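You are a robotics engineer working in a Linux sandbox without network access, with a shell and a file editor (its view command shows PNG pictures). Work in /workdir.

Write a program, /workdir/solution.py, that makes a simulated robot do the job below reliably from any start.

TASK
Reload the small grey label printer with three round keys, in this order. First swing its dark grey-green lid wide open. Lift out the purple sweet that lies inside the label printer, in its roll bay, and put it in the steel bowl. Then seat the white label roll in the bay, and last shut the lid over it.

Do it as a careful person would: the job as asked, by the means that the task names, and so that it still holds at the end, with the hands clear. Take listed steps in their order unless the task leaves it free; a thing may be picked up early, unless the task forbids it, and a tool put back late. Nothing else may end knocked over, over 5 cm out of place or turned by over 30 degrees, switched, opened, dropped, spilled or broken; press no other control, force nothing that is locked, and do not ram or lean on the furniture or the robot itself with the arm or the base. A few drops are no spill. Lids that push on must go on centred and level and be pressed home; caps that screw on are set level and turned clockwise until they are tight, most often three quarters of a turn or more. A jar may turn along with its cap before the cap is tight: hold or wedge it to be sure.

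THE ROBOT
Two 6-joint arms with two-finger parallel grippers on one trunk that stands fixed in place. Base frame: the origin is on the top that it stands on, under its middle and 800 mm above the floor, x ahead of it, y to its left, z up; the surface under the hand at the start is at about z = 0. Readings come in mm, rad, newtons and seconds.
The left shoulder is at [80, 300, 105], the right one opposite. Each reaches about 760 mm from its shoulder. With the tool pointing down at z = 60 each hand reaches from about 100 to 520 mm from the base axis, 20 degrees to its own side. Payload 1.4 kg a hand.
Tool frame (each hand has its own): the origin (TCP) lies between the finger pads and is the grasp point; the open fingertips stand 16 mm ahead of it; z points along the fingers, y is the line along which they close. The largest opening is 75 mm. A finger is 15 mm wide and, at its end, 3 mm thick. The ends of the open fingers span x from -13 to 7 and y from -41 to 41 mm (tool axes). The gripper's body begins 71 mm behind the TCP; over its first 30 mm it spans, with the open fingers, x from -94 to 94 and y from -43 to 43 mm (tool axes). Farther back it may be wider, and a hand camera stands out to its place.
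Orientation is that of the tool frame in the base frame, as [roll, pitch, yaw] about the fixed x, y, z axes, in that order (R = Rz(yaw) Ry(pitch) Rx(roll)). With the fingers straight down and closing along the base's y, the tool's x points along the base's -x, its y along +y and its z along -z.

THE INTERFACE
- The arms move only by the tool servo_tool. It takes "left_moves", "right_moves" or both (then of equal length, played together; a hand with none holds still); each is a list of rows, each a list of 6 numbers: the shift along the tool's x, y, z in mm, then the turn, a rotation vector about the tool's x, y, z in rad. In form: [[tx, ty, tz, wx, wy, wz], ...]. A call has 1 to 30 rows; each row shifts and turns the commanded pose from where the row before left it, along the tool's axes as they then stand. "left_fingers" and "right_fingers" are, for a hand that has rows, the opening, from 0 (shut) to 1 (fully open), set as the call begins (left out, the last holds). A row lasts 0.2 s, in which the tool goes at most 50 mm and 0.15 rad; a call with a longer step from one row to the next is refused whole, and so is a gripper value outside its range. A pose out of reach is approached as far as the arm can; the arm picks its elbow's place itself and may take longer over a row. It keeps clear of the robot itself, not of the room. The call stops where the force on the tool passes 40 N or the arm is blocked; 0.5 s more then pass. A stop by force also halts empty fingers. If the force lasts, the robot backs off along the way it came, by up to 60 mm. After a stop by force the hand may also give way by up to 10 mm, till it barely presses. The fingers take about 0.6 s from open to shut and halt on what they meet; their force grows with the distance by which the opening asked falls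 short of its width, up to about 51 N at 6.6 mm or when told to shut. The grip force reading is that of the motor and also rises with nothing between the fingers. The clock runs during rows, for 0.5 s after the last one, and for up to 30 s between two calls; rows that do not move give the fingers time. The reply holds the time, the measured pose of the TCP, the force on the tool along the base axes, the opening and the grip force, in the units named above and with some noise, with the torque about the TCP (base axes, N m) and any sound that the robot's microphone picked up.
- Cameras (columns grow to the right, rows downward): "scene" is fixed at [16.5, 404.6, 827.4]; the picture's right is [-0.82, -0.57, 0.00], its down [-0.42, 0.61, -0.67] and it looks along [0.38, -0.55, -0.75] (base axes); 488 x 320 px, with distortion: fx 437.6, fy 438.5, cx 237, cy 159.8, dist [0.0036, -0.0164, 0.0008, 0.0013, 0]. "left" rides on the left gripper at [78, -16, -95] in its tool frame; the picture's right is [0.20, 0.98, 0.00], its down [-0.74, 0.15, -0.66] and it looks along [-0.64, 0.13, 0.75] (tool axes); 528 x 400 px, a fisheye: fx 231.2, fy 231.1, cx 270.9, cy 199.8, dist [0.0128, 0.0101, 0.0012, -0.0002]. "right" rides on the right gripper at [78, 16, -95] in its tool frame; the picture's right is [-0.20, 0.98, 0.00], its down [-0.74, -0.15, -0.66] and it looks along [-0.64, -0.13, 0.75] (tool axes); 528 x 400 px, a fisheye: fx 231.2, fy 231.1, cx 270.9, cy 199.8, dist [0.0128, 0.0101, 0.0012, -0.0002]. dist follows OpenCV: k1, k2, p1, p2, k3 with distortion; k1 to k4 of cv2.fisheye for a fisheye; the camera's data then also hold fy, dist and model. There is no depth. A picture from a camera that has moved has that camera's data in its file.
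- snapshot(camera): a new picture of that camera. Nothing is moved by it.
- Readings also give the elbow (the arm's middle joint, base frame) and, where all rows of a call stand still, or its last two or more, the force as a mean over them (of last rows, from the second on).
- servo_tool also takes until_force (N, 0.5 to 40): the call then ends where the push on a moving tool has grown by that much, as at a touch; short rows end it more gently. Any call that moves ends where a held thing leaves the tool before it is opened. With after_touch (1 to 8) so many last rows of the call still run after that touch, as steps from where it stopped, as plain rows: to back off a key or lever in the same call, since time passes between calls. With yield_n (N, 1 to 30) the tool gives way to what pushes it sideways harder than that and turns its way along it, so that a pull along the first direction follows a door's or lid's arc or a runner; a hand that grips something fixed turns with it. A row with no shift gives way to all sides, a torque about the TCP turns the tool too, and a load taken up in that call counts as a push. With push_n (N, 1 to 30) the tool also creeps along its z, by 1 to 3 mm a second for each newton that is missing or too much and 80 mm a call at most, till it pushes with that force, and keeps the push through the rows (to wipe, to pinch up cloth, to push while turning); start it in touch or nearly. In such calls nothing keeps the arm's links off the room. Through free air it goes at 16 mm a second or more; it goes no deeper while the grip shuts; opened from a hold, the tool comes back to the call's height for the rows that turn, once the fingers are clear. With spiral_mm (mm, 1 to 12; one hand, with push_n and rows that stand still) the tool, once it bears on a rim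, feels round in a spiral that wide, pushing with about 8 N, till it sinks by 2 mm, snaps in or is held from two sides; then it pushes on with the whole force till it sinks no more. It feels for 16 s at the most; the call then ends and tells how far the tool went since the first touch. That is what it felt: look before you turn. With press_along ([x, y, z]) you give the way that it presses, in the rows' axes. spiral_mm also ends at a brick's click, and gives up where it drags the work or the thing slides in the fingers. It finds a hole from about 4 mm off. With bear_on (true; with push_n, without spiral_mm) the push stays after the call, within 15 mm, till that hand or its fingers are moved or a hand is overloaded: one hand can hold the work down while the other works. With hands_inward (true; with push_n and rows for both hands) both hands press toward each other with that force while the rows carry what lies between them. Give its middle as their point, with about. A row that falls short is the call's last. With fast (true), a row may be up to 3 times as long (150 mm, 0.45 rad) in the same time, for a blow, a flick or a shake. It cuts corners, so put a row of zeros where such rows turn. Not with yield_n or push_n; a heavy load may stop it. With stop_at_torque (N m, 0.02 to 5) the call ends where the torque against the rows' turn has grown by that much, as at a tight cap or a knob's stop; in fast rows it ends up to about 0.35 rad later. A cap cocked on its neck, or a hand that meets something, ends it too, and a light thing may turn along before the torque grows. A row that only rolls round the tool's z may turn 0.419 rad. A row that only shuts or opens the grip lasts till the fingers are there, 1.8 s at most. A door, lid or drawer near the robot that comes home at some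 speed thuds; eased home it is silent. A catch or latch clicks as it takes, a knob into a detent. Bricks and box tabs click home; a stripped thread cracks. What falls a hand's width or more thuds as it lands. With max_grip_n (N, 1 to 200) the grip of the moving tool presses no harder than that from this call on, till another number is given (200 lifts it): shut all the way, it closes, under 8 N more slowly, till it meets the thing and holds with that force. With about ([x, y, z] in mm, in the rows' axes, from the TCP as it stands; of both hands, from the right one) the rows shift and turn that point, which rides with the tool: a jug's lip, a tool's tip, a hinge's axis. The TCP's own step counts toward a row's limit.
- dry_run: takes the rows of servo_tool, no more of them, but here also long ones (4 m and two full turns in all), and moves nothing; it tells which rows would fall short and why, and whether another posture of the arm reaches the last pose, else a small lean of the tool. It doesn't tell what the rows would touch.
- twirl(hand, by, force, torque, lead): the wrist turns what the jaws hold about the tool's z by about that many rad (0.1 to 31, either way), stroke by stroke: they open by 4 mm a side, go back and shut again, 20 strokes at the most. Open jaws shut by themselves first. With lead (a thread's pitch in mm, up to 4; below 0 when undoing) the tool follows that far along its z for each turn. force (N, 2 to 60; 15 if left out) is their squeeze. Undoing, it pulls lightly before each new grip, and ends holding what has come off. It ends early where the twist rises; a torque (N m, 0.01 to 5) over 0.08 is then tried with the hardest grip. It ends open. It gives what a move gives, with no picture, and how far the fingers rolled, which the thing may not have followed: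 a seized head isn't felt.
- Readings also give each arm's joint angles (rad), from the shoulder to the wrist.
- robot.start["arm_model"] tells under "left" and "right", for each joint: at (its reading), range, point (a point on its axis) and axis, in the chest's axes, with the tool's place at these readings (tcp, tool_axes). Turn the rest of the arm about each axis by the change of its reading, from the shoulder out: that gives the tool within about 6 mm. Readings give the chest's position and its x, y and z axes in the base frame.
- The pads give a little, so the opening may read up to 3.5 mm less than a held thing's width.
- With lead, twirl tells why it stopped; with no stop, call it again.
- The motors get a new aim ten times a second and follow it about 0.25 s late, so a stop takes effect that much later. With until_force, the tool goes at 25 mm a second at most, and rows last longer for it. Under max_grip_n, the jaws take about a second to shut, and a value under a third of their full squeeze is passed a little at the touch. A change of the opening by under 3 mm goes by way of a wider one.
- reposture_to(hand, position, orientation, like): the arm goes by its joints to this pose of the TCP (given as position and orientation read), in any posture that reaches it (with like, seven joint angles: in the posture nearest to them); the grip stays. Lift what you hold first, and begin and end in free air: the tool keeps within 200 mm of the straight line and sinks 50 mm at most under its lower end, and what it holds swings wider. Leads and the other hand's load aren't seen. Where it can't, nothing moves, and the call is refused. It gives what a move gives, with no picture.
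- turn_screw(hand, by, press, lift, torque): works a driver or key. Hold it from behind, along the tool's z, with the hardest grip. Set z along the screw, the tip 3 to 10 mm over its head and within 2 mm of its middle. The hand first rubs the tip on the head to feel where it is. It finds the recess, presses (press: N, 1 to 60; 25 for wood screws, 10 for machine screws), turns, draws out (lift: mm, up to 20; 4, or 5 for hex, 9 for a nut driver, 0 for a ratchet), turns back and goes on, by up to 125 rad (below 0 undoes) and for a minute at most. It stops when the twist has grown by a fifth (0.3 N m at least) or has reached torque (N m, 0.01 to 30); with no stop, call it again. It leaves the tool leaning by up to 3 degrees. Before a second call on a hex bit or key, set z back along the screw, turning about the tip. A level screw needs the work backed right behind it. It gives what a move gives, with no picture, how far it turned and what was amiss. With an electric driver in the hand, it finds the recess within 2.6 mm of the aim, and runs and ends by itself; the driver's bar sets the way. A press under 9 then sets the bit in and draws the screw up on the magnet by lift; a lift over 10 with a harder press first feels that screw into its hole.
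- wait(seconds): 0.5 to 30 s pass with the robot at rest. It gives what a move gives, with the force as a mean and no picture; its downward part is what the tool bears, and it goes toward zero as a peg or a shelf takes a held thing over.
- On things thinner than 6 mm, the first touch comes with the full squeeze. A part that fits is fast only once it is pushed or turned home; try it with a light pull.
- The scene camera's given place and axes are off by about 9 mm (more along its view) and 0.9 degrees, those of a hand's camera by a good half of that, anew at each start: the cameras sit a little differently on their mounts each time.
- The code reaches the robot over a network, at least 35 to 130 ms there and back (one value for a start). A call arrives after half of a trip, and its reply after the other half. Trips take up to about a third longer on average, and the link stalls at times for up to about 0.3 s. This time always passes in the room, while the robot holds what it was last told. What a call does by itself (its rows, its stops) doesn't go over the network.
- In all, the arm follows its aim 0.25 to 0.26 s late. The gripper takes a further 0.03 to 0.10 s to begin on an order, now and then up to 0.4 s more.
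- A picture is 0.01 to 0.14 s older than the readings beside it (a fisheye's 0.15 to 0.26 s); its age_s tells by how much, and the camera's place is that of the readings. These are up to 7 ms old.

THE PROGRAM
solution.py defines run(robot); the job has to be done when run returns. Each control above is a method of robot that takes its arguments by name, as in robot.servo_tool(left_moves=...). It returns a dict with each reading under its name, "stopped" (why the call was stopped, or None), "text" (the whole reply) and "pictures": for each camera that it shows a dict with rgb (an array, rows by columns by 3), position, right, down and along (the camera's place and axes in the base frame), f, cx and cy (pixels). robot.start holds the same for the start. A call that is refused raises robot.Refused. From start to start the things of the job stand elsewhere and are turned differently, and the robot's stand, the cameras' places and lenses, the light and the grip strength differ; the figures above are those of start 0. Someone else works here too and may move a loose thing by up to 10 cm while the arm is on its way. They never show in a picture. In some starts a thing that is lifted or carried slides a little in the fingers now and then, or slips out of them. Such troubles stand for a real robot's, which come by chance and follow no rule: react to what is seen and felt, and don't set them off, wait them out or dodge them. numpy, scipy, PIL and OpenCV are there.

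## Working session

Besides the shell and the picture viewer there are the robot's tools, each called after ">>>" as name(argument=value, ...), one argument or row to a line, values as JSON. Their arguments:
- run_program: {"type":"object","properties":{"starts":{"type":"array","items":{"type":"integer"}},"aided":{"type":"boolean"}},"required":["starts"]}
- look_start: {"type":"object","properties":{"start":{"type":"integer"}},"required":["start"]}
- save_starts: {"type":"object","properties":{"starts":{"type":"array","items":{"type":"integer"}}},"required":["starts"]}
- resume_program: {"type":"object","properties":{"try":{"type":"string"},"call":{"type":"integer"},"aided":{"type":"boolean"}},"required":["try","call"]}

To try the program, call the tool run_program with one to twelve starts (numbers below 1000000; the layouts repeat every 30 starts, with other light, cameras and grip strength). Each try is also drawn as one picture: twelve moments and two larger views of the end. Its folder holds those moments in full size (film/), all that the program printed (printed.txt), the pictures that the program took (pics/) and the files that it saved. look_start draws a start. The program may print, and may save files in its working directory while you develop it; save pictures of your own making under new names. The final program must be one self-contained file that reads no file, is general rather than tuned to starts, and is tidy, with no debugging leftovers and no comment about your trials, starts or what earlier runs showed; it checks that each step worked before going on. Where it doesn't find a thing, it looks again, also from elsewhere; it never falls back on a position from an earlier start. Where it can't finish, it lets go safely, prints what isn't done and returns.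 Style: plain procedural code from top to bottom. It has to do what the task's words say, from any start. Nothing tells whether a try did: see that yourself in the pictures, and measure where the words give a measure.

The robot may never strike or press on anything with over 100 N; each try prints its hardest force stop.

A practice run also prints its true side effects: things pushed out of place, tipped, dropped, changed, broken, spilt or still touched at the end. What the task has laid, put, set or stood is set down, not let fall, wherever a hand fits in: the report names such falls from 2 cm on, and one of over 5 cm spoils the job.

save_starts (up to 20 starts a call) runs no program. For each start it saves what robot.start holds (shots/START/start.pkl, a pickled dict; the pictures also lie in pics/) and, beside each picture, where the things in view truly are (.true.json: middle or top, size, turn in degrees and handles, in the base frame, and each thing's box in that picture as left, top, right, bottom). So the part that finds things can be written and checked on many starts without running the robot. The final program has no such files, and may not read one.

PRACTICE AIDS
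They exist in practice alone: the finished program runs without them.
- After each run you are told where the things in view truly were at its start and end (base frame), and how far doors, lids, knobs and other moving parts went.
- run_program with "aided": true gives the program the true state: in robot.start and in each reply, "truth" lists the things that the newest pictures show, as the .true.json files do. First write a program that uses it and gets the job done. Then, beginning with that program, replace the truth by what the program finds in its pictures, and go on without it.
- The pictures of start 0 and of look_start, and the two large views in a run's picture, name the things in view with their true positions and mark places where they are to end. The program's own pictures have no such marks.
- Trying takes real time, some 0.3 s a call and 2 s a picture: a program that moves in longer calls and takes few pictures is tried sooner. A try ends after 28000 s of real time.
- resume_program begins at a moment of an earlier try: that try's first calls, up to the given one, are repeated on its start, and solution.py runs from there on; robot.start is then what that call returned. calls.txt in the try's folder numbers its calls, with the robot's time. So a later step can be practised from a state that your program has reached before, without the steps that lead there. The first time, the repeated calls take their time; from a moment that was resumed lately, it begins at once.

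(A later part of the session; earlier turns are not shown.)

```bash
cd /workdir; cat src/c_printer.py; cat src/z_debug.py
```

```text
# ---------------------------------------------------------------- pictures

def pixels(view, points):
    """Where points of the camera's frame fall in the fisheye picture."""
    across = np.hypot(points[..., 0], points[..., 1]) + 1e-9
    angle = np.arctan2(across, points[..., 2])
    bent = angle * (1 + angle ** 2 * np.polyval(view.dist[::-1], angle ** 2))
    return points[..., :2] * (bent / across)[..., None] * view.focal + view.centre


def project(view, points, camera=None):
    return pixels(view, apply(inverse(view.camera if camera is None else camera), points))


def rays(view, places):
    """The directions, in the base frame, in which these pixels look."""
    flat = (np.asarray(places, float) - view.centre) / view.focal
    bent = angle = np.linalg.norm(flat, axis=-1, keepdims=True)
    for _ in range(8):
        angle = bent / (1 + angle ** 2 * np.polyval(view.dist[::-1], angle ** 2))
    return np.concatenate([unit(flat) * np.sin(angle), np.cos(angle)], -1) @ view.camera[:3, :3].T


def at_height(view, places, height):
    """Where the rays of these pixels come down to a height; those that don't, end far away."""
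    directions, origin = rays(view, places), view.camera[:3, 3]
    return origin + directions * (origin[2] - height) / np.maximum(-directions[..., 2:], 0.01)


def sample(image, places, order=1):
    return map_coordinates(image, [places[..., 1], places[..., 0]], order=order)


def free_pixels(view, load):
    """The part of the picture that the lens's edge, the hand's own fingers and its load leave free."""
    mask = np.zeros(view.grey.shape, np.uint8)
    cv2.circle(mask, view.centre.astype(int).tolist(), 258, 1, -1)
    mask[:3] = mask[310:] = 0
    corners = ((8, 19, 5), (-14, 19, 5), (-8, -48, 33), (-70, -66, 33), (-15, -66, 33))
    finger = np.array([(x, y + view.opening / 2, z) for x, z, thickness in corners for y in (-1, thickness)])
    for points in (finger, finger * (1, -1, 1), load):
        if len(points):
            cv2.fillConvexPoly(mask, cv2.convexHull(project(view, points, view.mount).astype(np.int32)), 0)
    return cv2.erode(mask, np.ones((7, 7), np.uint8))


def locate(view):
    """Give a picture its camera's pose by the calibration as it now stands."""
    view.mount = true_mount(view.hand, state.estimate)
    view.camera = true_tool(view.hand, view.joints) @ view.mount
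    view.free = free_pixels(view, view.held)
    return view


def make_view(hand, picture):
    grey = cv2.GaussianBlur(picture["rgb"].astype(np.float32).mean(2), (0, 0), 0.7)
    return locate(SimpleNamespace(
        hand=hand, joints=read_joints(hand), opening=width(hand), held=state.load[hand], rgb=picture["rgb"],
        grey=grey / np.percentile(grey, 75), dist=np.array(picture["dist"]),
        focal=np.array([picture["f"], picture["fy"]]), centre=np.array([picture["cx"], picture["cy"]])))


def take_view(hand):
    return make_view(hand, state.robot.snapshot(camera=hand)["pictures"][hand])


def gradients(view, blur):
    smooth = cv2.GaussianBlur(view.grey, (0, 0), blur)
    return np.dstack([cv2.Sobel(smooth, -1, 1, 0), cv2.Sobel(smooth, -1, 0, 1)]) / 8


def across_edges(gradient, places, normals):
    columns = places[..., 0].round().astype(int).clip(0, gradient.shape[1] - 1)
    rows = places[..., 1].round().astype(int).clip(0, gradient.shape[0] - 1)
    return (gradient[rows, columns] * normals).sum(-1)


def edge_normals(view, points, tangents, camera):
    places = project(view, points, camera)
    along = unit(project(view, points + tangents * 0.01, camera) - places)
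    return places, along[..., ::-1] * (1, -1)


def find_edges(view, places, normals, reach, least=0.035):
    """Along each normal, the nearest clear step from dark to light, and whether there is one."""
    offsets = np.arange(-reach - 1, reach + 1.01, 0.5)
    profile = sample(view.grey, places[:, None] + normals[:, None] * offsets[:, None])
    rise, offsets = profile[:, 2:] - profile[:, :-2], offsets[1:-1]
    peaks = (rise[:, 1:-1] >= rise[:, :-2]) & (rise[:, 1:-1] >= rise[:, 2:])
    best = (np.minimum(rise[:, 1:-1], 0.12) * peaks * (1 - 0.5 * (offsets[1:-1] / reach) ** 2)).argmax(1)
    each = np.arange(len(places))
    before, top, after = (rise[each, best + k] for k in range(3))
    found = offsets[best + 1] + 0.25 * np.clip((before - after) / np.minimum(before - 2 * top + after, -1e-6), -2, 2)
    return places + normals * found[:, None], (top > least) & peaks[each, best]


def fit_edges(misses, found, reach, prior, size):
    """Robust least squares on the edges' misses in pixels: the change, the misses left, the information."""
    change = np.zeros(size)
    for _ in range(3):
        value, jacobian = slopes(lambda c: np.r_[misses(c), prior(c)], change)
        weights = np.ones(len(value))
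        weights[:len(found)] = found / (1 + (value[:len(found)] * 4 / reach) ** 2)
        information = jacobian.T @ (jacobian * weights[:, None])
        change = change - np.linalg.solve(information, jacobian.T @ (weights * value))
    return change, misses(change), information


# ---------------------------------------------------------------- the hand's own fingers

def calibrate_mount(view):
    """Find how the camera sits on its mount from the outline of the fingers."""
    outline = np.array([[-6.7, 0, 14], [-33, 0, -21], [7.4, 1.9, 14], [6.9, 5.6, -5], [7.5, 11.5, -25]])
    points, tangents = [], []
    for side in (-1, 1):
        corners = (outline + (0, view.opening / 2, 0)) * (1, side, 1)
        for first, last, count, sense in ((0, 1, 12, -1), (2, 3, 6, 1), (3, 4, 6, 1)):
            points += list(np.linspace(corners[first], corners[last], count))
            tangents += [(corners[last] - corners[first]) * sense * side] * count
    points, nominal = np.array(points), MOUNT[view.hand]
    normals = edge_normals(view, points, np.array(tangents), nominal)[1]
    shifts = np.array(list(product(range(-14, 15), range(-14, 15), range(-14, 15, 2)))) @ nominal[:3, :3].T
    votes = across_edges(gradients(view, 1.5), project(view, points - shifts[:, None], nominal), normals)
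    shift = shifts[np.clip(votes, -0.02, 0.06).sum(1).argmax()]
    for reach in (4, 3, 2):
        edges, found = find_edges(view, project(view, points - shift, nominal), normals, reach)
        change, left, _ = fit_edges(lambda c: ((project(view, points - shift - c, nominal) - edges) * normals).sum(1),
                                    found, reach + 1, lambda c: (shift + c) / 7, 3)
        shift = shift + change
    if np.mean(found & (np.abs(left) < 1.2)) > 0.75:
        seen = apply(inverse(nominal), -shift)
        absorb(lambda estimate: inverse(true_mount(view.hand, estimate))[:3, 3] - seen, np.eye(3), 25)
    locate(view)


# ---------------------------------------------------------------- finding the printer

def drawn_boxes(lid):
    """The printer as it looks; a tone of NaN hides edges that the boxes don't model well."""
    extra = [((-69, -73.7, -1), (69, 118, 5), np.nan), ((-44.2, -70.7, 40.1), (44.2, -65.7, 52.1), np.nan)]
    if lid < 5:
        extra += [((-51.2, -6.4, 42.1), (51.2, 106.3, 87), 0), ((-60.8, -6.4, 42.1), (-51.2, -1.8, 89), np.nan),
                  ((51.2, -6.4, 42.1), (60.8, -1.8, 89), np.nan)]
    else:
        extra += [((-45, 18, 42.1), (45, 82, 85 if state.seated else 60), np.nan),
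                  ((-56, 105, 86), (56, 120, 97), np.nan)]
    return printer_boxes(lid, extra)


def cast(boxes, origin, directions):
    """The distance to the first box that each ray meets, and that box's tone."""
    nearest, tones = np.full(len(directions), np.inf), np.ones(len(directions))
    for low, high, tone, frame in boxes:
        start, along = apply(inverse(frame), origin), directions @ frame[:3, :3] + 1e-12
        near = np.minimum((low - start) / along, (high - start) / along).max(1)
        far = np.maximum((low - start) / along, (high - start) / along).min(1)
        hit = (near < far) & (near > 0) & (near < nearest)
        nearest[hit], tones[hit] = near[hit], tone
    return nearest, tones


def printer_outline():
    """Points along the shut printer's edges, their tangents, and which lie on the lid or round a key."""
    points, tangents, kinds = [], [], []
    for box, axis in product(CASE + [LID], range(3)):
        low, high = box[0][axis] + 4, box[1][axis] - 4
        choices = [np.linspace(low, high, max(0, int((high - low) / 4))) if k == axis else (box[0][k], box[1][k])
                   for k in range(3)]
        for point in product(*choices):
            points.append(point)
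            tangents.append(np.eye(3)[axis])
            kinds.append("lid" if box is LID else "case")
    rings = [((x, -43.2, 90.25), 11.3, 16) for x in (-38.1, 0, 38.1)] + [((-55.6, -57.1, 88.2), 2.6, 4)]
    for middle, radius, count in rings:
        for turn in (rotation(Z_AXIS, 360 * k / count) for k in range(count)):
            points.append(middle + radius * turn[:, 0])
            tangents.append(turn[:, 1])
            kinds.append("ring")
    return np.array(points), np.array(tangents), np.array(kinds) == "lid", np.array(kinds) == "ring"


OUTLINE = printer_outline()


def visible_edges(view, camera, lid, mask):
    """The printer's edges between dark and light that the camera sees, with normals toward the light."""
    points, tangents, on_lid, on_ring = (part.copy() for part in OUTLINE)
    points[on_lid] = apply(lid_frame(lid), points[on_lid])
    tangents[on_lid] = tangents[on_lid] @ lid_frame(lid)[:3, :3].T
    boxes, origin = drawn_boxes(lid), camera[:3, 3]
    sights = unit(points - origin)
    sideways = unit(np.cross(sights, tangents))
    seen = cast(boxes, origin, sights)[0] > np.linalg.norm(points - origin, axis=1) - 1.5
    tones = [cast(boxes, origin, points + k * sideways - origin)[1] for k in (-3, -0.4, 0.4, 3)]
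    sense = np.where((tones[0] == tones[1]) & (tones[2] == tones[3]), tones[2] - tones[1], 0)
    sense[on_ring] = sights[on_ring, 2] < -0.3
    places, normals = edge_normals(view, points, tangents, camera)
    sense *= np.sign(((project(view, points + 0.1 * sideways, camera) - places) * normals).sum(1))
    keep = seen & (np.abs(sense) == 1) & (sample(mask, places, 0) > 0)
    return points[keep], places[keep], normals[keep] * sense[keep, None], on_lid[keep]


def swivel_onto_printer(view, camera, lid):
    """Turn the camera's pose until the printer's edges roughly fall on the picture's."""
    points, _, normals, _ = visible_edges(view, camera, lid, np.ones_like(view.free))
    gradient = gradients(view, 1.6) * view.free[..., None]
    angles = np.arange(-10, 10.1, 0.625)
    turns = Rotation.from_rotvec(list(product(angles, angles, (-4.5, -1.5, 1.5, 4.5))), degrees=True).as_matrix()
    votes = across_edges(gradient, pixels(view, apply(inverse(camera), points[::2]) @ turns), normals[::2])
    return camera @ pose(turn=turns[np.clip(votes, -0.02, 0.04).sum(1).argmax()])


def fit_printer(view, camera, lid):
    """Fit the camera's pose in the printer's frame, and the lid's angle, to the picture's edges."""
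    expected, expected_lid = camera, lid
    for reach in (10, 8, 6, 4, 3, 2.5):
        points, places, normals, on_lid = visible_edges(view, camera, lid, view.free)
        if len(points) < 30:
            return None
        edges, found = find_edges(view, places, normals, reach)

        def misses(change):
            moved = np.where(on_lid[:, None], apply(lid_frame(change[6]), points), points)
            return ((project(view, moved, nudge(camera, change)) - edges) * normals).sum(1)

        def prior(change):
            return np.r_[gap(nudge(camera, change), expected) / np.repeat([10, 4], 3),
                         (lid + change[6] - expected_lid) / (8 if expected_lid > 5 else 0.5)]

        change, left, information = fit_edges(misses, found, reach, prior, 7)
        camera, lid = nudge(camera, change), lid + change[6]
    good = found & (np.abs(left) < 1.2)
    return SimpleNamespace(camera=camera, lid=lid, share=good.mean(), count=good.sum(), lid_count=good[on_lid].sum(),
                           lid_share=(good[on_lid].sum() + 5) / (on_lid.sum() + 5), noise=np.linalg.inv(information))


def printer_guesses(view):
    """Places where a dark lid or bay lies next to a light panel with three keys, best first."""
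    cell, height = 4.0, 90
    grid = np.stack(np.meshgrid(np.arange(-130, 131), np.arange(-130, 131)), -1) * cell + view.camera[:2, 3]
    places = project(view, np.dstack([grid, np.full(grid.shape[:2], height)]))
    plan = np.where(sample(view.free, places, 0), sample(view.grey, places).clip(0, 1), 0.75).astype(np.float32)
    scores, guesses = [], []
    for yaw in range(0, 360, 8):
        x, y = np.moveaxis((grid[94:167, 94:167] - grid[130, 130]) @ rotation(Z_AXIS, yaw)[:2, :2], -1, 0)
        lid = (abs(x) < 59) & (y > -4) & (y < 109)
        keys = np.hypot(np.minimum(abs(x), abs(abs(x) - 38)), y + 43) < 11
        panel = (abs(x) < 59) & (y > -64) & (y < -8) & ~keys
        around = (abs(x) < 70) & (y > -66) & (y < 119) & ~lid & ~keys
        pattern = around / around.sum() - lid / lid.sum() + 0.7 * (panel / panel.sum() - keys / keys.sum())
        _, score, _, (column, row) = cv2.minMaxLoc(cv2.filter2D(plan, -1, pattern.astype(np.float32)))
        scores.append(score)
        guesses.append((*grid[row, column], yaw))
    peaks = np.flatnonzero((scores >= np.roll(scores, 1)) & (scores >= np.roll(scores, -1)))
    return [guesses[k] for k in sorted(peaks, key=lambda k: -scores[k])[:5]]


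def trust_printer(view, fit):
    """Take a good fit into the calibration; a printer that has moved is placed anew."""
    if fit.share < 0.7 or fit.count < 70 or fit.lid_share < 0.55:
        return False

    def miss(estimate):
        camera = true_tool(view.hand, view.joints, estimate) @ true_mount(view.hand, estimate)
        return gap(inverse(printer_frame(estimate)) @ camera, fit.camera)

    noise = fit.noise[:6, :6] + np.diag([0.6] * 3 + [0.2] * 3) ** 2
    if not absorb(miss, noise, 40):
        doubt = state.doubt.copy()
        doubt_printer(40, 15)
        if fit.share < 0.8 or not absorb(miss, noise, 40):
            state.doubt = doubt
            return False
    state.lid, view.fit = fit.lid, fit
    locate(view)
    return True


def see_printer(view, lids=None):
    """Find the printer in a picture: where it was last, else anywhere; with the lid at one of these angles."""
    lids = lids or [state.lid or 0]

    def fits(swivel):
        camera = inverse(printer_frame()) @ view.camera
        tries = [fit_printer(view, swivel_onto_printer(view, camera, lid) if swivel else camera, lid) for lid in lids]
        return any(trust_printer(view, fit) for fit in sorted(filter(None, tries), key=lambda f: -f.share * f.count))

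    if state.lid is not None and (fits(False) or fits(True)):
        return True
    before = state.estimate.copy(), state.doubt.copy()
    for guess in printer_guesses(view):
        state.estimate[30:] = guess
        doubt_printer(100, 30)
        if fits(True):
            return True
        state.estimate, state.doubt = before[0].copy(), before[1].copy()
    return False




import pickle,time,sys,traceback
np.set_printoptions(precision=1,suppress=True,linewidth=200)
TRUTH={};VIEWS=[];LOGF=open('log.txt','w')
def log(*a):print(*a,file=LOGF,flush=True)
def _note(r):
    for t in r.get('truth',[]):TRUTH[t['name']]=t
def _f(r):
    if isinstance(r,SimpleNamespace):return ' '.join('%s=%s'%(k,np.round(v,1)) for k,v in vars(r).items() if k in('middle','yaw'))+(' s%.2f'%r.score if hasattr(r,'score') else '')+(' CORD' if getattr(r,'cord',None) is not None else '')
    if isinstance(r,np.ndarray) and r.shape==(4,4):return 'P%s z%s'%(r[:3,3],(r[:3,2]*100).round())
    if isinstance(r,list):return '[%d %s]'%(len(r),_f(r[-1]) if r and isinstance(r[-1],np.ndarray) else '')
    if callable(r):return r.__name__
    return str(np.round(r,1)) if isinstance(r,(float,np.ndarray)) else str(r)[:100]
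def take_view(hand):
    r=state.robot.snapshot(camera=hand);_note(r);v=make_view(hand,r['pictures'][hand]);v.truth=r.get('truth',[])
    v.by=[f.name for f in traceback.extract_stack()[-8:-1] if f.name!='w'];v.n=len(VIEWS);v.clock=state.reply['clock'];v.load=len(state.load[hand])
    v.st=SimpleNamespace(lid=state.lid,bowl=state.bowl,seated=state.seated,estimate=state.estimate.copy(),doubt=state.doubt.copy())
    VIEWS.append(v);log('  view',v.n,hand,v.by[-3:],'t',v.clock,'lid true',TRUTH.get('lid of the label printer',{}).get('now'));return v
def _wrap(name,extra=None,args=True):
    f=globals()[name]
    def w(*a,**k):
        t=time.process_time();r=f(*a,**k);log(name,*([_f(x) for x in a if not hasattr(x,'rgb')] if args else ()),'->',_f(r),extra(*a) if extra else '','(%.1fs)'%(time.process_time()-t) if time.process_time()-t>1 else '');return r
    w.__name__=name;globals()[name]=w
def _mv(hand,*a):
    r=state.reply;ex=[l for l in r['text'].split('\n') if not l.startswith(('clock','left_','right_','chest','stops so')) and 'allow a turn' not in l]
    return 't%.1f e%s F%s w%.1f/%.0f %s'%(r['clock'],gap(read_tool(hand),nudge(state.command[hand],-state.lead[hand])),np.round(r[hand+'_ft_force']),width(hand),r[hand+'_finger_force'],ex or '')
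for _n in('slide','settle','travel','set_fingers'):_wrap(_n,_mv)
_wrap('see_printer',lambda v,*a:'%.2f n%d lid %.1f (%.2f n%d) %s'%(v.fit.share,v.fit.count,v.fit.lid,v.fit.lid_share,v.fit.lid_count,state.estimate[30:]) if hasattr(v,'fit') else '',False)
def _tr(name):
    def f(v,*a):
        t=TRUTH.get(name);p=TRUTH.get('label printer')
        if not t or not p:return ''
        return 'TRUE %s %s'%(apply(printer_frame()@inverse(pose([*p['centre'][:2],0],rotation(Z_AXIS,p['yaw']))),t['centre']),t['yaw'])
    return f
for _n,_t in(('find_sweet','purple sweet'),('find_bowl','steel mixing bowl'),('find_roll','label roll')):_wrap(_n,_tr(_t),False)
for _n in('plan_swing','roll_in_hand','go_to_best','pick_up','free_roll','under_cord'):_wrap(_n,None,False)
_run=run
def run(robot):
    _note(robot.start)
    try:_run(robot)
    except Exception:log(traceback.format_exc());print(traceback.format_exc()[-600:])
    log(state.estimate[:30].reshape(2,15))
    pickle.dump((state.arms,state.estimate,[{k:x for k,x in vars(v).items() if k not in('grey','free')} for v in VIEWS]),open('views.pkl','wb'))
```

```bash
cd /workdir; cat src/d_things.py; cat ev.py lib.py; ls runs
```

```text
# ---------------------------------------------------------------- finding the roll and the bowl by their outlines

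def open_depths(view):
    """For each pixel, how far the camera sees before the printer is in the way; 0 where the pixel isn't free."""
    camera = inverse(printer_frame()) @ view.camera
    places = np.stack(np.meshgrid(*(np.arange(0, size, 2) + 0.5 for size in view.grey.shape[::-1])), -1)
    sights = rays(view, places).reshape(-1, 3) @ printer_frame()[:3, :3]
    depths = cast(printer_boxes(state.lid), camera[:3, 3], sights)[0].reshape(places.shape[:2])
    return np.minimum(depths, 1e4).repeat(2, 0).repeat(2, 1) * view.free


def shrunk(image, by):
    return cv2.erode(image, cv2.getStructuringElement(cv2.MORPH_ELLIPSE, (2 * by + 1,) * 2))


def light_depths(view):
    """The same without the edges of the printer and of dark things, which would mislead."""
    return shrunk(open_depths(view), 5) * shrunk(np.uint8(view.grey > 0.4), 3)


def at_pixels(image, places):
    columns = places[..., 0].round().astype(int).clip(0, image.shape[1] - 1)
    rows = places[..., 1].round().astype(int).clip(0, image.shape[0] - 1)
    return image[rows, columns]


def edge_maps(view, spread, usable):
    """For twelve directions of the normal: how clearly a sharp edge, however faint, runs near each pixel."""
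    fine = gradients(view, 0.7)
    sharp = np.linalg.norm(fine, axis=2) - np.linalg.norm(gradients(view, 2.5), axis=2)
    grain = np.median(np.abs(sharp[view.free > 0]))
    clear = np.clip((sharp - grain) / (0.003 + 2 * grain), 0, 1) * usable
    angle = np.arctan2(fine[..., 1], fine[..., 0])
    maps = [-shrunk(-(clear * np.cos(angle - k * np.pi / 12) ** 10).astype(np.float32), spread) for k in range(12)]
    return np.dstack([cv2.GaussianBlur(each, (0, 0), 0.8) - cv2.GaussianBlur(each, (0, 0), 14) for each in maps])


def outline_scores(view, maps, depths, points, tangents, weights):
    """How well each of many outlines lies on the picture's edges; the less of it shows, the less it counts."""
    places, normals = edge_normals(view, points, tangents, view.camera)
    seen = weights * (at_pixels(depths, places) > np.linalg.norm(points - view.camera[:3, 3], axis=-1))
    direction = (np.arctan2(normals[..., 1], normals[..., 0]) * 12 / np.pi).round().astype(int) % 12
    votes = np.take_along_axis(at_pixels(maps, places), direction[..., None], -1)[..., 0]
    return 2 * (votes * seen).sum(1) / (seen + 0.6).sum(1)


def best_match(view, depths, outline, guesses, steps, plausible=None):
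    """Refine the best of many guesses, which lie steps apart. Returns the best one's score and values."""
    best = 0, None
    if not len(guesses):
        return best
    wide, narrow, guesses = edge_maps(view, 3, depths > 0), edge_maps(view, 0, depths > 0), np.array(guesses, float)
    scores = np.concatenate([outline_scores(view, wide, depths, *outline(part, 1))
                             for part in np.array_split(guesses, len(guesses) // 1000 + 1)])
    offsets = np.array(list(product(*(np.linspace(-step, step, 7) if step else [0] for step in steps))))
    for _ in range(8):
        guess = guesses[scores.argmax()]
        scores[(np.abs(guesses - guess) <= 1.5 * np.array(steps)).all(1)] = -1
        for scale in (1, 0.5, 0.2):
            fine = outline_scores(view, narrow, depths, *outline(guess + offsets * scale, 2))
            guess = guess + offsets[fine.argmax()] * scale
        if fine.max() > best[0] and (plausible is None or plausible(guess)):
            best = fine.max(), guess
    return best


def places_in_view(view, height, step, reach):
    """A grid of places at one height that the camera sees, out to some distance from it."""
    span = np.arange(-reach, reach, step)
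    grid = np.stack(np.meshgrid(span, span, [0]), -1).reshape(-1, 3) + (*view.camera[:2, 3], height)
    near = np.linalg.norm(grid - view.camera[:3, 3], axis=1) < reach
    return grid[near & (np.linalg.norm(project(view, grid) - view.centre + (0, 40), axis=1) < 240)]


def roll_outline(view, middles, axes, density):
    """The rims and sides of rolls as the camera sees them: points, tangents and weights."""
    middles, axes = middles[:, None], axes[:, None]
    sight = view.camera[:3, 3] - middles
    along = (sight * axes).sum(-1, keepdims=True)
    radial = sight - along * axes
    limit = np.arccos(np.minimum(1, ROLL_RADIUS / np.linalg.norm(radial, axis=-1, keepdims=True)))
    toward = unit(radial)
    across = np.cross(axes, toward)
    slant = np.sin(limit) * (unit(sight) * toward).sum(-1, keepdims=True)
    around = np.linspace(-np.pi, np.pi, 14 * density, endpoint=False)[:, None]
    stations = np.linspace(-0.43, 0.43, 6 * density)[:, None] * ROLL_LENGTH
    points, tangents, weights = [], [], []
    for side in (-1, 1):
        points.append(middles + axes * side * ROLL_LENGTH / 2
                      + ROLL_RADIUS * (toward * np.cos(around) + across * np.sin(around)))
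        tangents.append(across * np.cos(around) - toward * np.sin(around))
        weights.append((np.abs(around) < limit) | (along * side > ROLL_LENGTH / 2 + 10))
        points.append(middles + axes * stations
                      + ROLL_RADIUS * (toward * np.cos(limit) + side * across * np.sin(limit)))
        tangents.append(axes + 0 * stations)
        weights.append(np.clip(2 * slant - 0.3, 0, 1) + 0 * stations)
    points, tangents, weights = (np.concatenate(part, 1) for part in (points, tangents, weights))
    return points, tangents, weights[..., 0] * np.clip((points[..., 2] - middles[..., 2] + ROLL_RADIUS) / 14, 0.2, 1)


def thing_frame(thing):
    return pose(thing.middle, rotation(Z_AXIS, thing.yaw))


def roll_surface(middle, yaw, angles):
    """Points on a lying roll, at these angles from its ridge."""
    local = [(s, ROLL_RADIUS * np.sin(angle), ROLL_RADIUS * np.cos(angle))
             for s in np.linspace(-26, 26, 27) for angle in np.radians(angles)]
    return apply(pose(middle, rotation(Z_AXIS, yaw)), local)


def find_roll(view):
    """The roll, lying in the bay or on the table."""
    def outline(values, density):
        yaws = np.radians(values[:, 3])
        return roll_outline(view, values[:, :3], np.c_[np.cos(yaws), np.sin(yaws), 0 * yaws], density)

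    def white(values):
        points = roll_surface(values[:3], values[3], (-20, 0, 20))
        places = project(view, points)
        seen = at_pixels(depths, places) > np.linalg.norm(points - view.camera[:3, 3], axis=1)
        return seen.mean() > 0.3 and np.percentile(sample(view.grey, places[seen]), 60) > 0.7

    depths = open_depths(view)
    in_printer = [(*apply(printer_frame(), (x, BAY_MIDDLE + y, BAY_FLOOR + ROLL_RADIUS + 1)), yaw)
                  for x, y, yaw in product(range(-25, 26, 5), range(-35, 36, 5), range(0, 180, 12))]
    score, values = best_match(view, depths, outline, in_printer if state.lid > 45 else [], (5, 5, 0, 12), white)
    if score < 0.45:
        places = places_in_view(view, ROLL_RADIUS, 5, 320)
        x, y, _ = apply(inverse(printer_frame()), places).T
        places = places[(abs(x) > 78) | (y < -85) | (y > 128)]
        on_table = [(*place, yaw) for place, yaw in product(places, range(0, 180, 12))]
        score, values = best_match(view, light_depths(view), outline, on_table, (5, 5, 0, 12), white)
    return SimpleNamespace(middle=values[:3], yaw=values[3], score=score, view=view) if score > 0.2 else None


def roll_in_hand(view, held):
    """The roll's pose in the tool's frame: it may have slid or pivoted between the fingers."""
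    tool = true_tool(view.hand, view.joints)

    def outline(values, density):
        pitch = np.radians(values[:, 3])
        axes = np.c_[np.cos(pitch), 0 * pitch, np.sin(pitch)] @ tool[:3, :3].T
        return roll_outline(view, apply(tool, values[:, :3]), axes, density)

    guesses = list(product(range(-24, 25, 3), [0], range(-9, 25, 3), range(-60, 61, 6)))
    score, values = best_match(view, free_pixels(view, []) * 1e4, outline, guesses, (3, 1, 3, 6))
    return pose(values[:3] * (1, 0, 1), rotation(Y_AXIS, -values[3])) if score > 0.3 else held


def cord_pixels(view):
    black = np.uint8((view.grey < 0.38) & (shrunk(open_depths(view), 4) > 1000))
    _, patches, sizes, _ = cv2.connectedComponentsWithStats(black)
    return np.argwhere(black & (sizes[:, 2:4].max(1) > 30)[patches])[:, ::-1]


def under_cord(roll):
    """Whether the printer's black cord runs over the roll, and so hides a part of it."""
    view, places = roll.view, cord_pixels(roll.view)
    outline = cv2.convexHull(project(view, roll_surface(roll.middle, roll.yaw, range(0, 360, 20))).astype(np.int32))
    in_front = at_pixels(shrunk(cv2.fillConvexPoly(np.zeros_like(view.free), outline, 1), 2), places) > 0
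    along, across, _ = apply(inverse(thing_frame(roll)), at_height(view, places, 2 * ROLL_RADIUS + 8)).T
    return np.sum(in_front & (np.abs(along) < ROLL_LENGTH / 2 + 5) & (np.abs(across) < ROLL_RADIUS + 5)) > 8


def find_bowl(view):
    """The place where the bowl stands, from the two circles of its rim, which enclose dull steel."""
    angles = np.linspace(0, 2 * np.pi, 60, endpoint=False)
    circle = np.c_[np.cos(angles), np.sin(angles), 0 * angles]

    def outline(middles, density):
        radial = circle[::2 // density]
        points = middles[:, None] + np.vstack([radial * BOWL_RADIUS, radial * BOWL_MOUTH])
        return points, np.tile(np.cross(Z_AXIS, radial), (2, 1)), np.ones(points.shape[:2])

    def tone(middle, radii):
        places = project(view, middle + np.vstack([circle * radius for radius in radii]))
        places = places[at_pixels(view.free, places) > 0]
        return np.median(sample(view.grey, places)) if len(places) else np.nan

    def dull(middle):
        return tone(middle, (30, 50, 70)) < 0.89 * tone(middle, (110, 125))

    places = np.vstack([places_in_view(view, BOWL_HEIGHT + rise, 5, 480) for rise in (-3, 3)])
    x, y, _ = apply(inverse(printer_frame()), places).T
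    places = places[((abs(x) > 140) | (abs(y) > 180)) & (unit(view.camera[:3, 3] - places)[:, 2] > 0.3)]
    score, middle = best_match(view, light_depths(view), outline, places, (5, 5, 3), dull)
    return SimpleNamespace(middle=middle - (0, 0, BOWL_HEIGHT), score=score, view=view) if score > 0.22 else None


# ---------------------------------------------------------------- finding the sweet by its colour

def purple_patches(view):
    """The outlines of the picture's purple patches."""
    rgb = cv2.GaussianBlur(view.rgb.astype(np.float32), (0, 0), 0.8)
    red, green, blue = np.moveaxis(rgb / np.median(rgb[view.grey > 0.8], 0), -1, 0)
    purple = ((blue - green) / (blue + green + 0.1) > 0.1) & (red > green) & (view.free > 0)
    purple = cv2.morphologyEx(np.uint8(purple), cv2.MORPH_CLOSE, np.ones((5, 5), np.uint8))
    contours = cv2.findContours(purple, cv2.RETR_EXTERNAL, cv2.CHAIN_APPROX_NONE)[0]
    return [cv2.convexHull(contour)[:, 0] for contour in contours if len(contour) > 15]


def resting_height(view, pixel):
    """The height of a sweet seen at this pixel: on the printer's top, in its bay, in the bowl or on the table."""
    x, y, _ = apply(inverse(printer_frame()), at_height(view, pixel, 94))
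    if abs(x) < 60 and -66 < y < -6:
        return 94
    x, y, _ = apply(inverse(printer_frame()), at_height(view, pixel, 49))
    if abs(x) < 55 and (-6 < y < 106 or -112 < y < -66):
        return 49 if y > -6 else 43
    to_rim, to_floor = (np.linalg.norm((at_height(view, pixel, z) - state.bowl)[:2]) for z in (BOWL_HEIGHT, 10))
    if to_rim < BOWL_RADIUS:
        return 10 if to_floor < 60 else 25
    return SWEET_HEIGHT / 2 if to_floor > 60 else None


def find_sweet(view):
    """The purple patch that is most nearly of the sweet's size."""
    sweet, least = None, 1
    for patch in purple_patches(view):
        height = resting_height(view, patch.mean(0))
        if height is not None:
            middle, sides, angle = cv2.minAreaRect(np.float32(at_height(view, patch, height)[:, :2]))
            misfit = max(abs(max(sides) - SWEET_LENGTH) / 18, abs(min(sides) - SWEET_WIDTH) / 10)
            if misfit < least and np.linalg.norm(middle - view.camera[:2, 3]) < 350:
                least = misfit
                sweet = SimpleNamespace(middle=np.array([*middle, height]), yaw=angle + 90 * (sides[1] > sides[0]))
    return sweet


exec(open('lib.py').read())
def mine(v,p):
    t=v.T['label printer'];return apply(printer_frame()@inverse(pose([*t['centre'][:2],0],rotation(Z_AXIS,t['yaw']))),p)
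def views(pats):
    for run in sorted(sum([glob.glob('runs/%s*'%p) for p in pats],[])):
        if not os.path.exists(run+'/views.pkl'):continue
        V=load(run);T={}
        for v in V:
            for t in v.truth:T[t['name']]=t
            v.T=dict(T)
        for v in V:
            if v.st.lid is None:continue
            restore(v);v.name=run[5:].replace('_start','/')+':%d'%v.n
            if not hasattr(v,'fit'):locate(v)
            yield v
def drawroll(v,mid,axis,im=None,col=(0,255,0),s=3):
    im=big(v,s) if im is None else im
    P,_,w=roll_outline(v,np.array([mid],float),np.array([axis],float),2);dots(im,project(v,P[0][w[0]>0]),col,s);return im
def ax(yaw):return rotation(Z_AXIS,yaw)[:,0]
def cut(im,p,s=3,w=150,h=130):return cv2.getRectSubPix(im,(w*s,h*s),(float(p[0]*s),float(p[1]*s)))
import pickle,time,sys,glob,os
for f in ['a_geom','b_motion','c_printer','d_things','e_job']:
    if os.path.exists(f'src/{f}.py'):exec(open(f'src/{f}.py').read())
np.set_printoptions(precision=1,suppress=True,linewidth=170)
def load(run):
    if not os.path.isdir(run):run=sorted(glob.glob('runs/%s*'%run))[-1]
    state.arms,state.estimate,V=pickle.load(open(run+'/views.pkl','rb'));out=[]
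    state.lid=state.bowl=None;state.seated=False
    for v in V:
        v=SimpleNamespace(**v);g=cv2.GaussianBlur(v.rgb.astype(np.float32).mean(2),(0,0),0.7);v.grey=g/np.percentile(g,75);v.held=getattr(v,'held',[]);v.free=free_pixels(v,v.held);v.run=run;out.append(v)
    return out
def restore(v):
    for k,x in vars(v.st).items():setattr(state,k,x.copy() if hasattr(x,'copy') else x)
def arm_pts(h,q):
    F=links(h,q);return np.array([apply(f,p) for f,p in zip(F,state.arms[h].points)])
def tri(obs):
    A=np.zeros((3,3));b=np.zeros(3)
    for v,uv in obs:
        d=rays(v,uv);M=np.eye(3)-np.outer(d,d);A+=M;b+=M@v.camera[:3,3]
    return np.linalg.solve(A,b)
def big(v,s=2):return cv2.resize(((v.rgb[:310,:,::-1]/255.)**.7*255).astype(np.uint8),None,fx=s,fy=s,interpolation=cv2.INTER_CUBIC)
def dots(im,P,col,s=2,r=1):
    for p in P:cv2.circle(im,(int((p[0]+.5)*s),int((p[1]+.5)*s)),r,col,-1)
def drawfit(v,fit,s=2):
    im=big(v,s);pts,pl,N,_=visible_edges(v,fit.camera,fit.lid,v.free);m,ok=find_edges(v,pl,N,2.5);g=ok&(np.abs(((m-pl)*N).sum(1))<1.2)
    dots(im,pl[g],(0,255,0),s);dots(im,pl[~g],(0,0,255),s,2);return im
def save(ims,nc=2):
    while len(ims)%nc:ims.append(ims[0]*0)
    cv2.imwrite('m.png',np.vstack([np.hstack(ims[i:i+nc]) for i in range(0,len(ims),nc)]))
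003_start0
004_start0
005_start0
006_start0
007_start0
007_start1
007_start16
007_start2
008_start0
009_start0
010_start0
011_start11
011_start16
011_start20
011_start6
012_start34
012_start38
012_start44
012_start49
012_start53
012_start59
013_start74
013_start75
013_start78
013_start89
014_start74
014_start75
014_start78
014_start89
015_start74
015_start75
015_start78
015_start89
```

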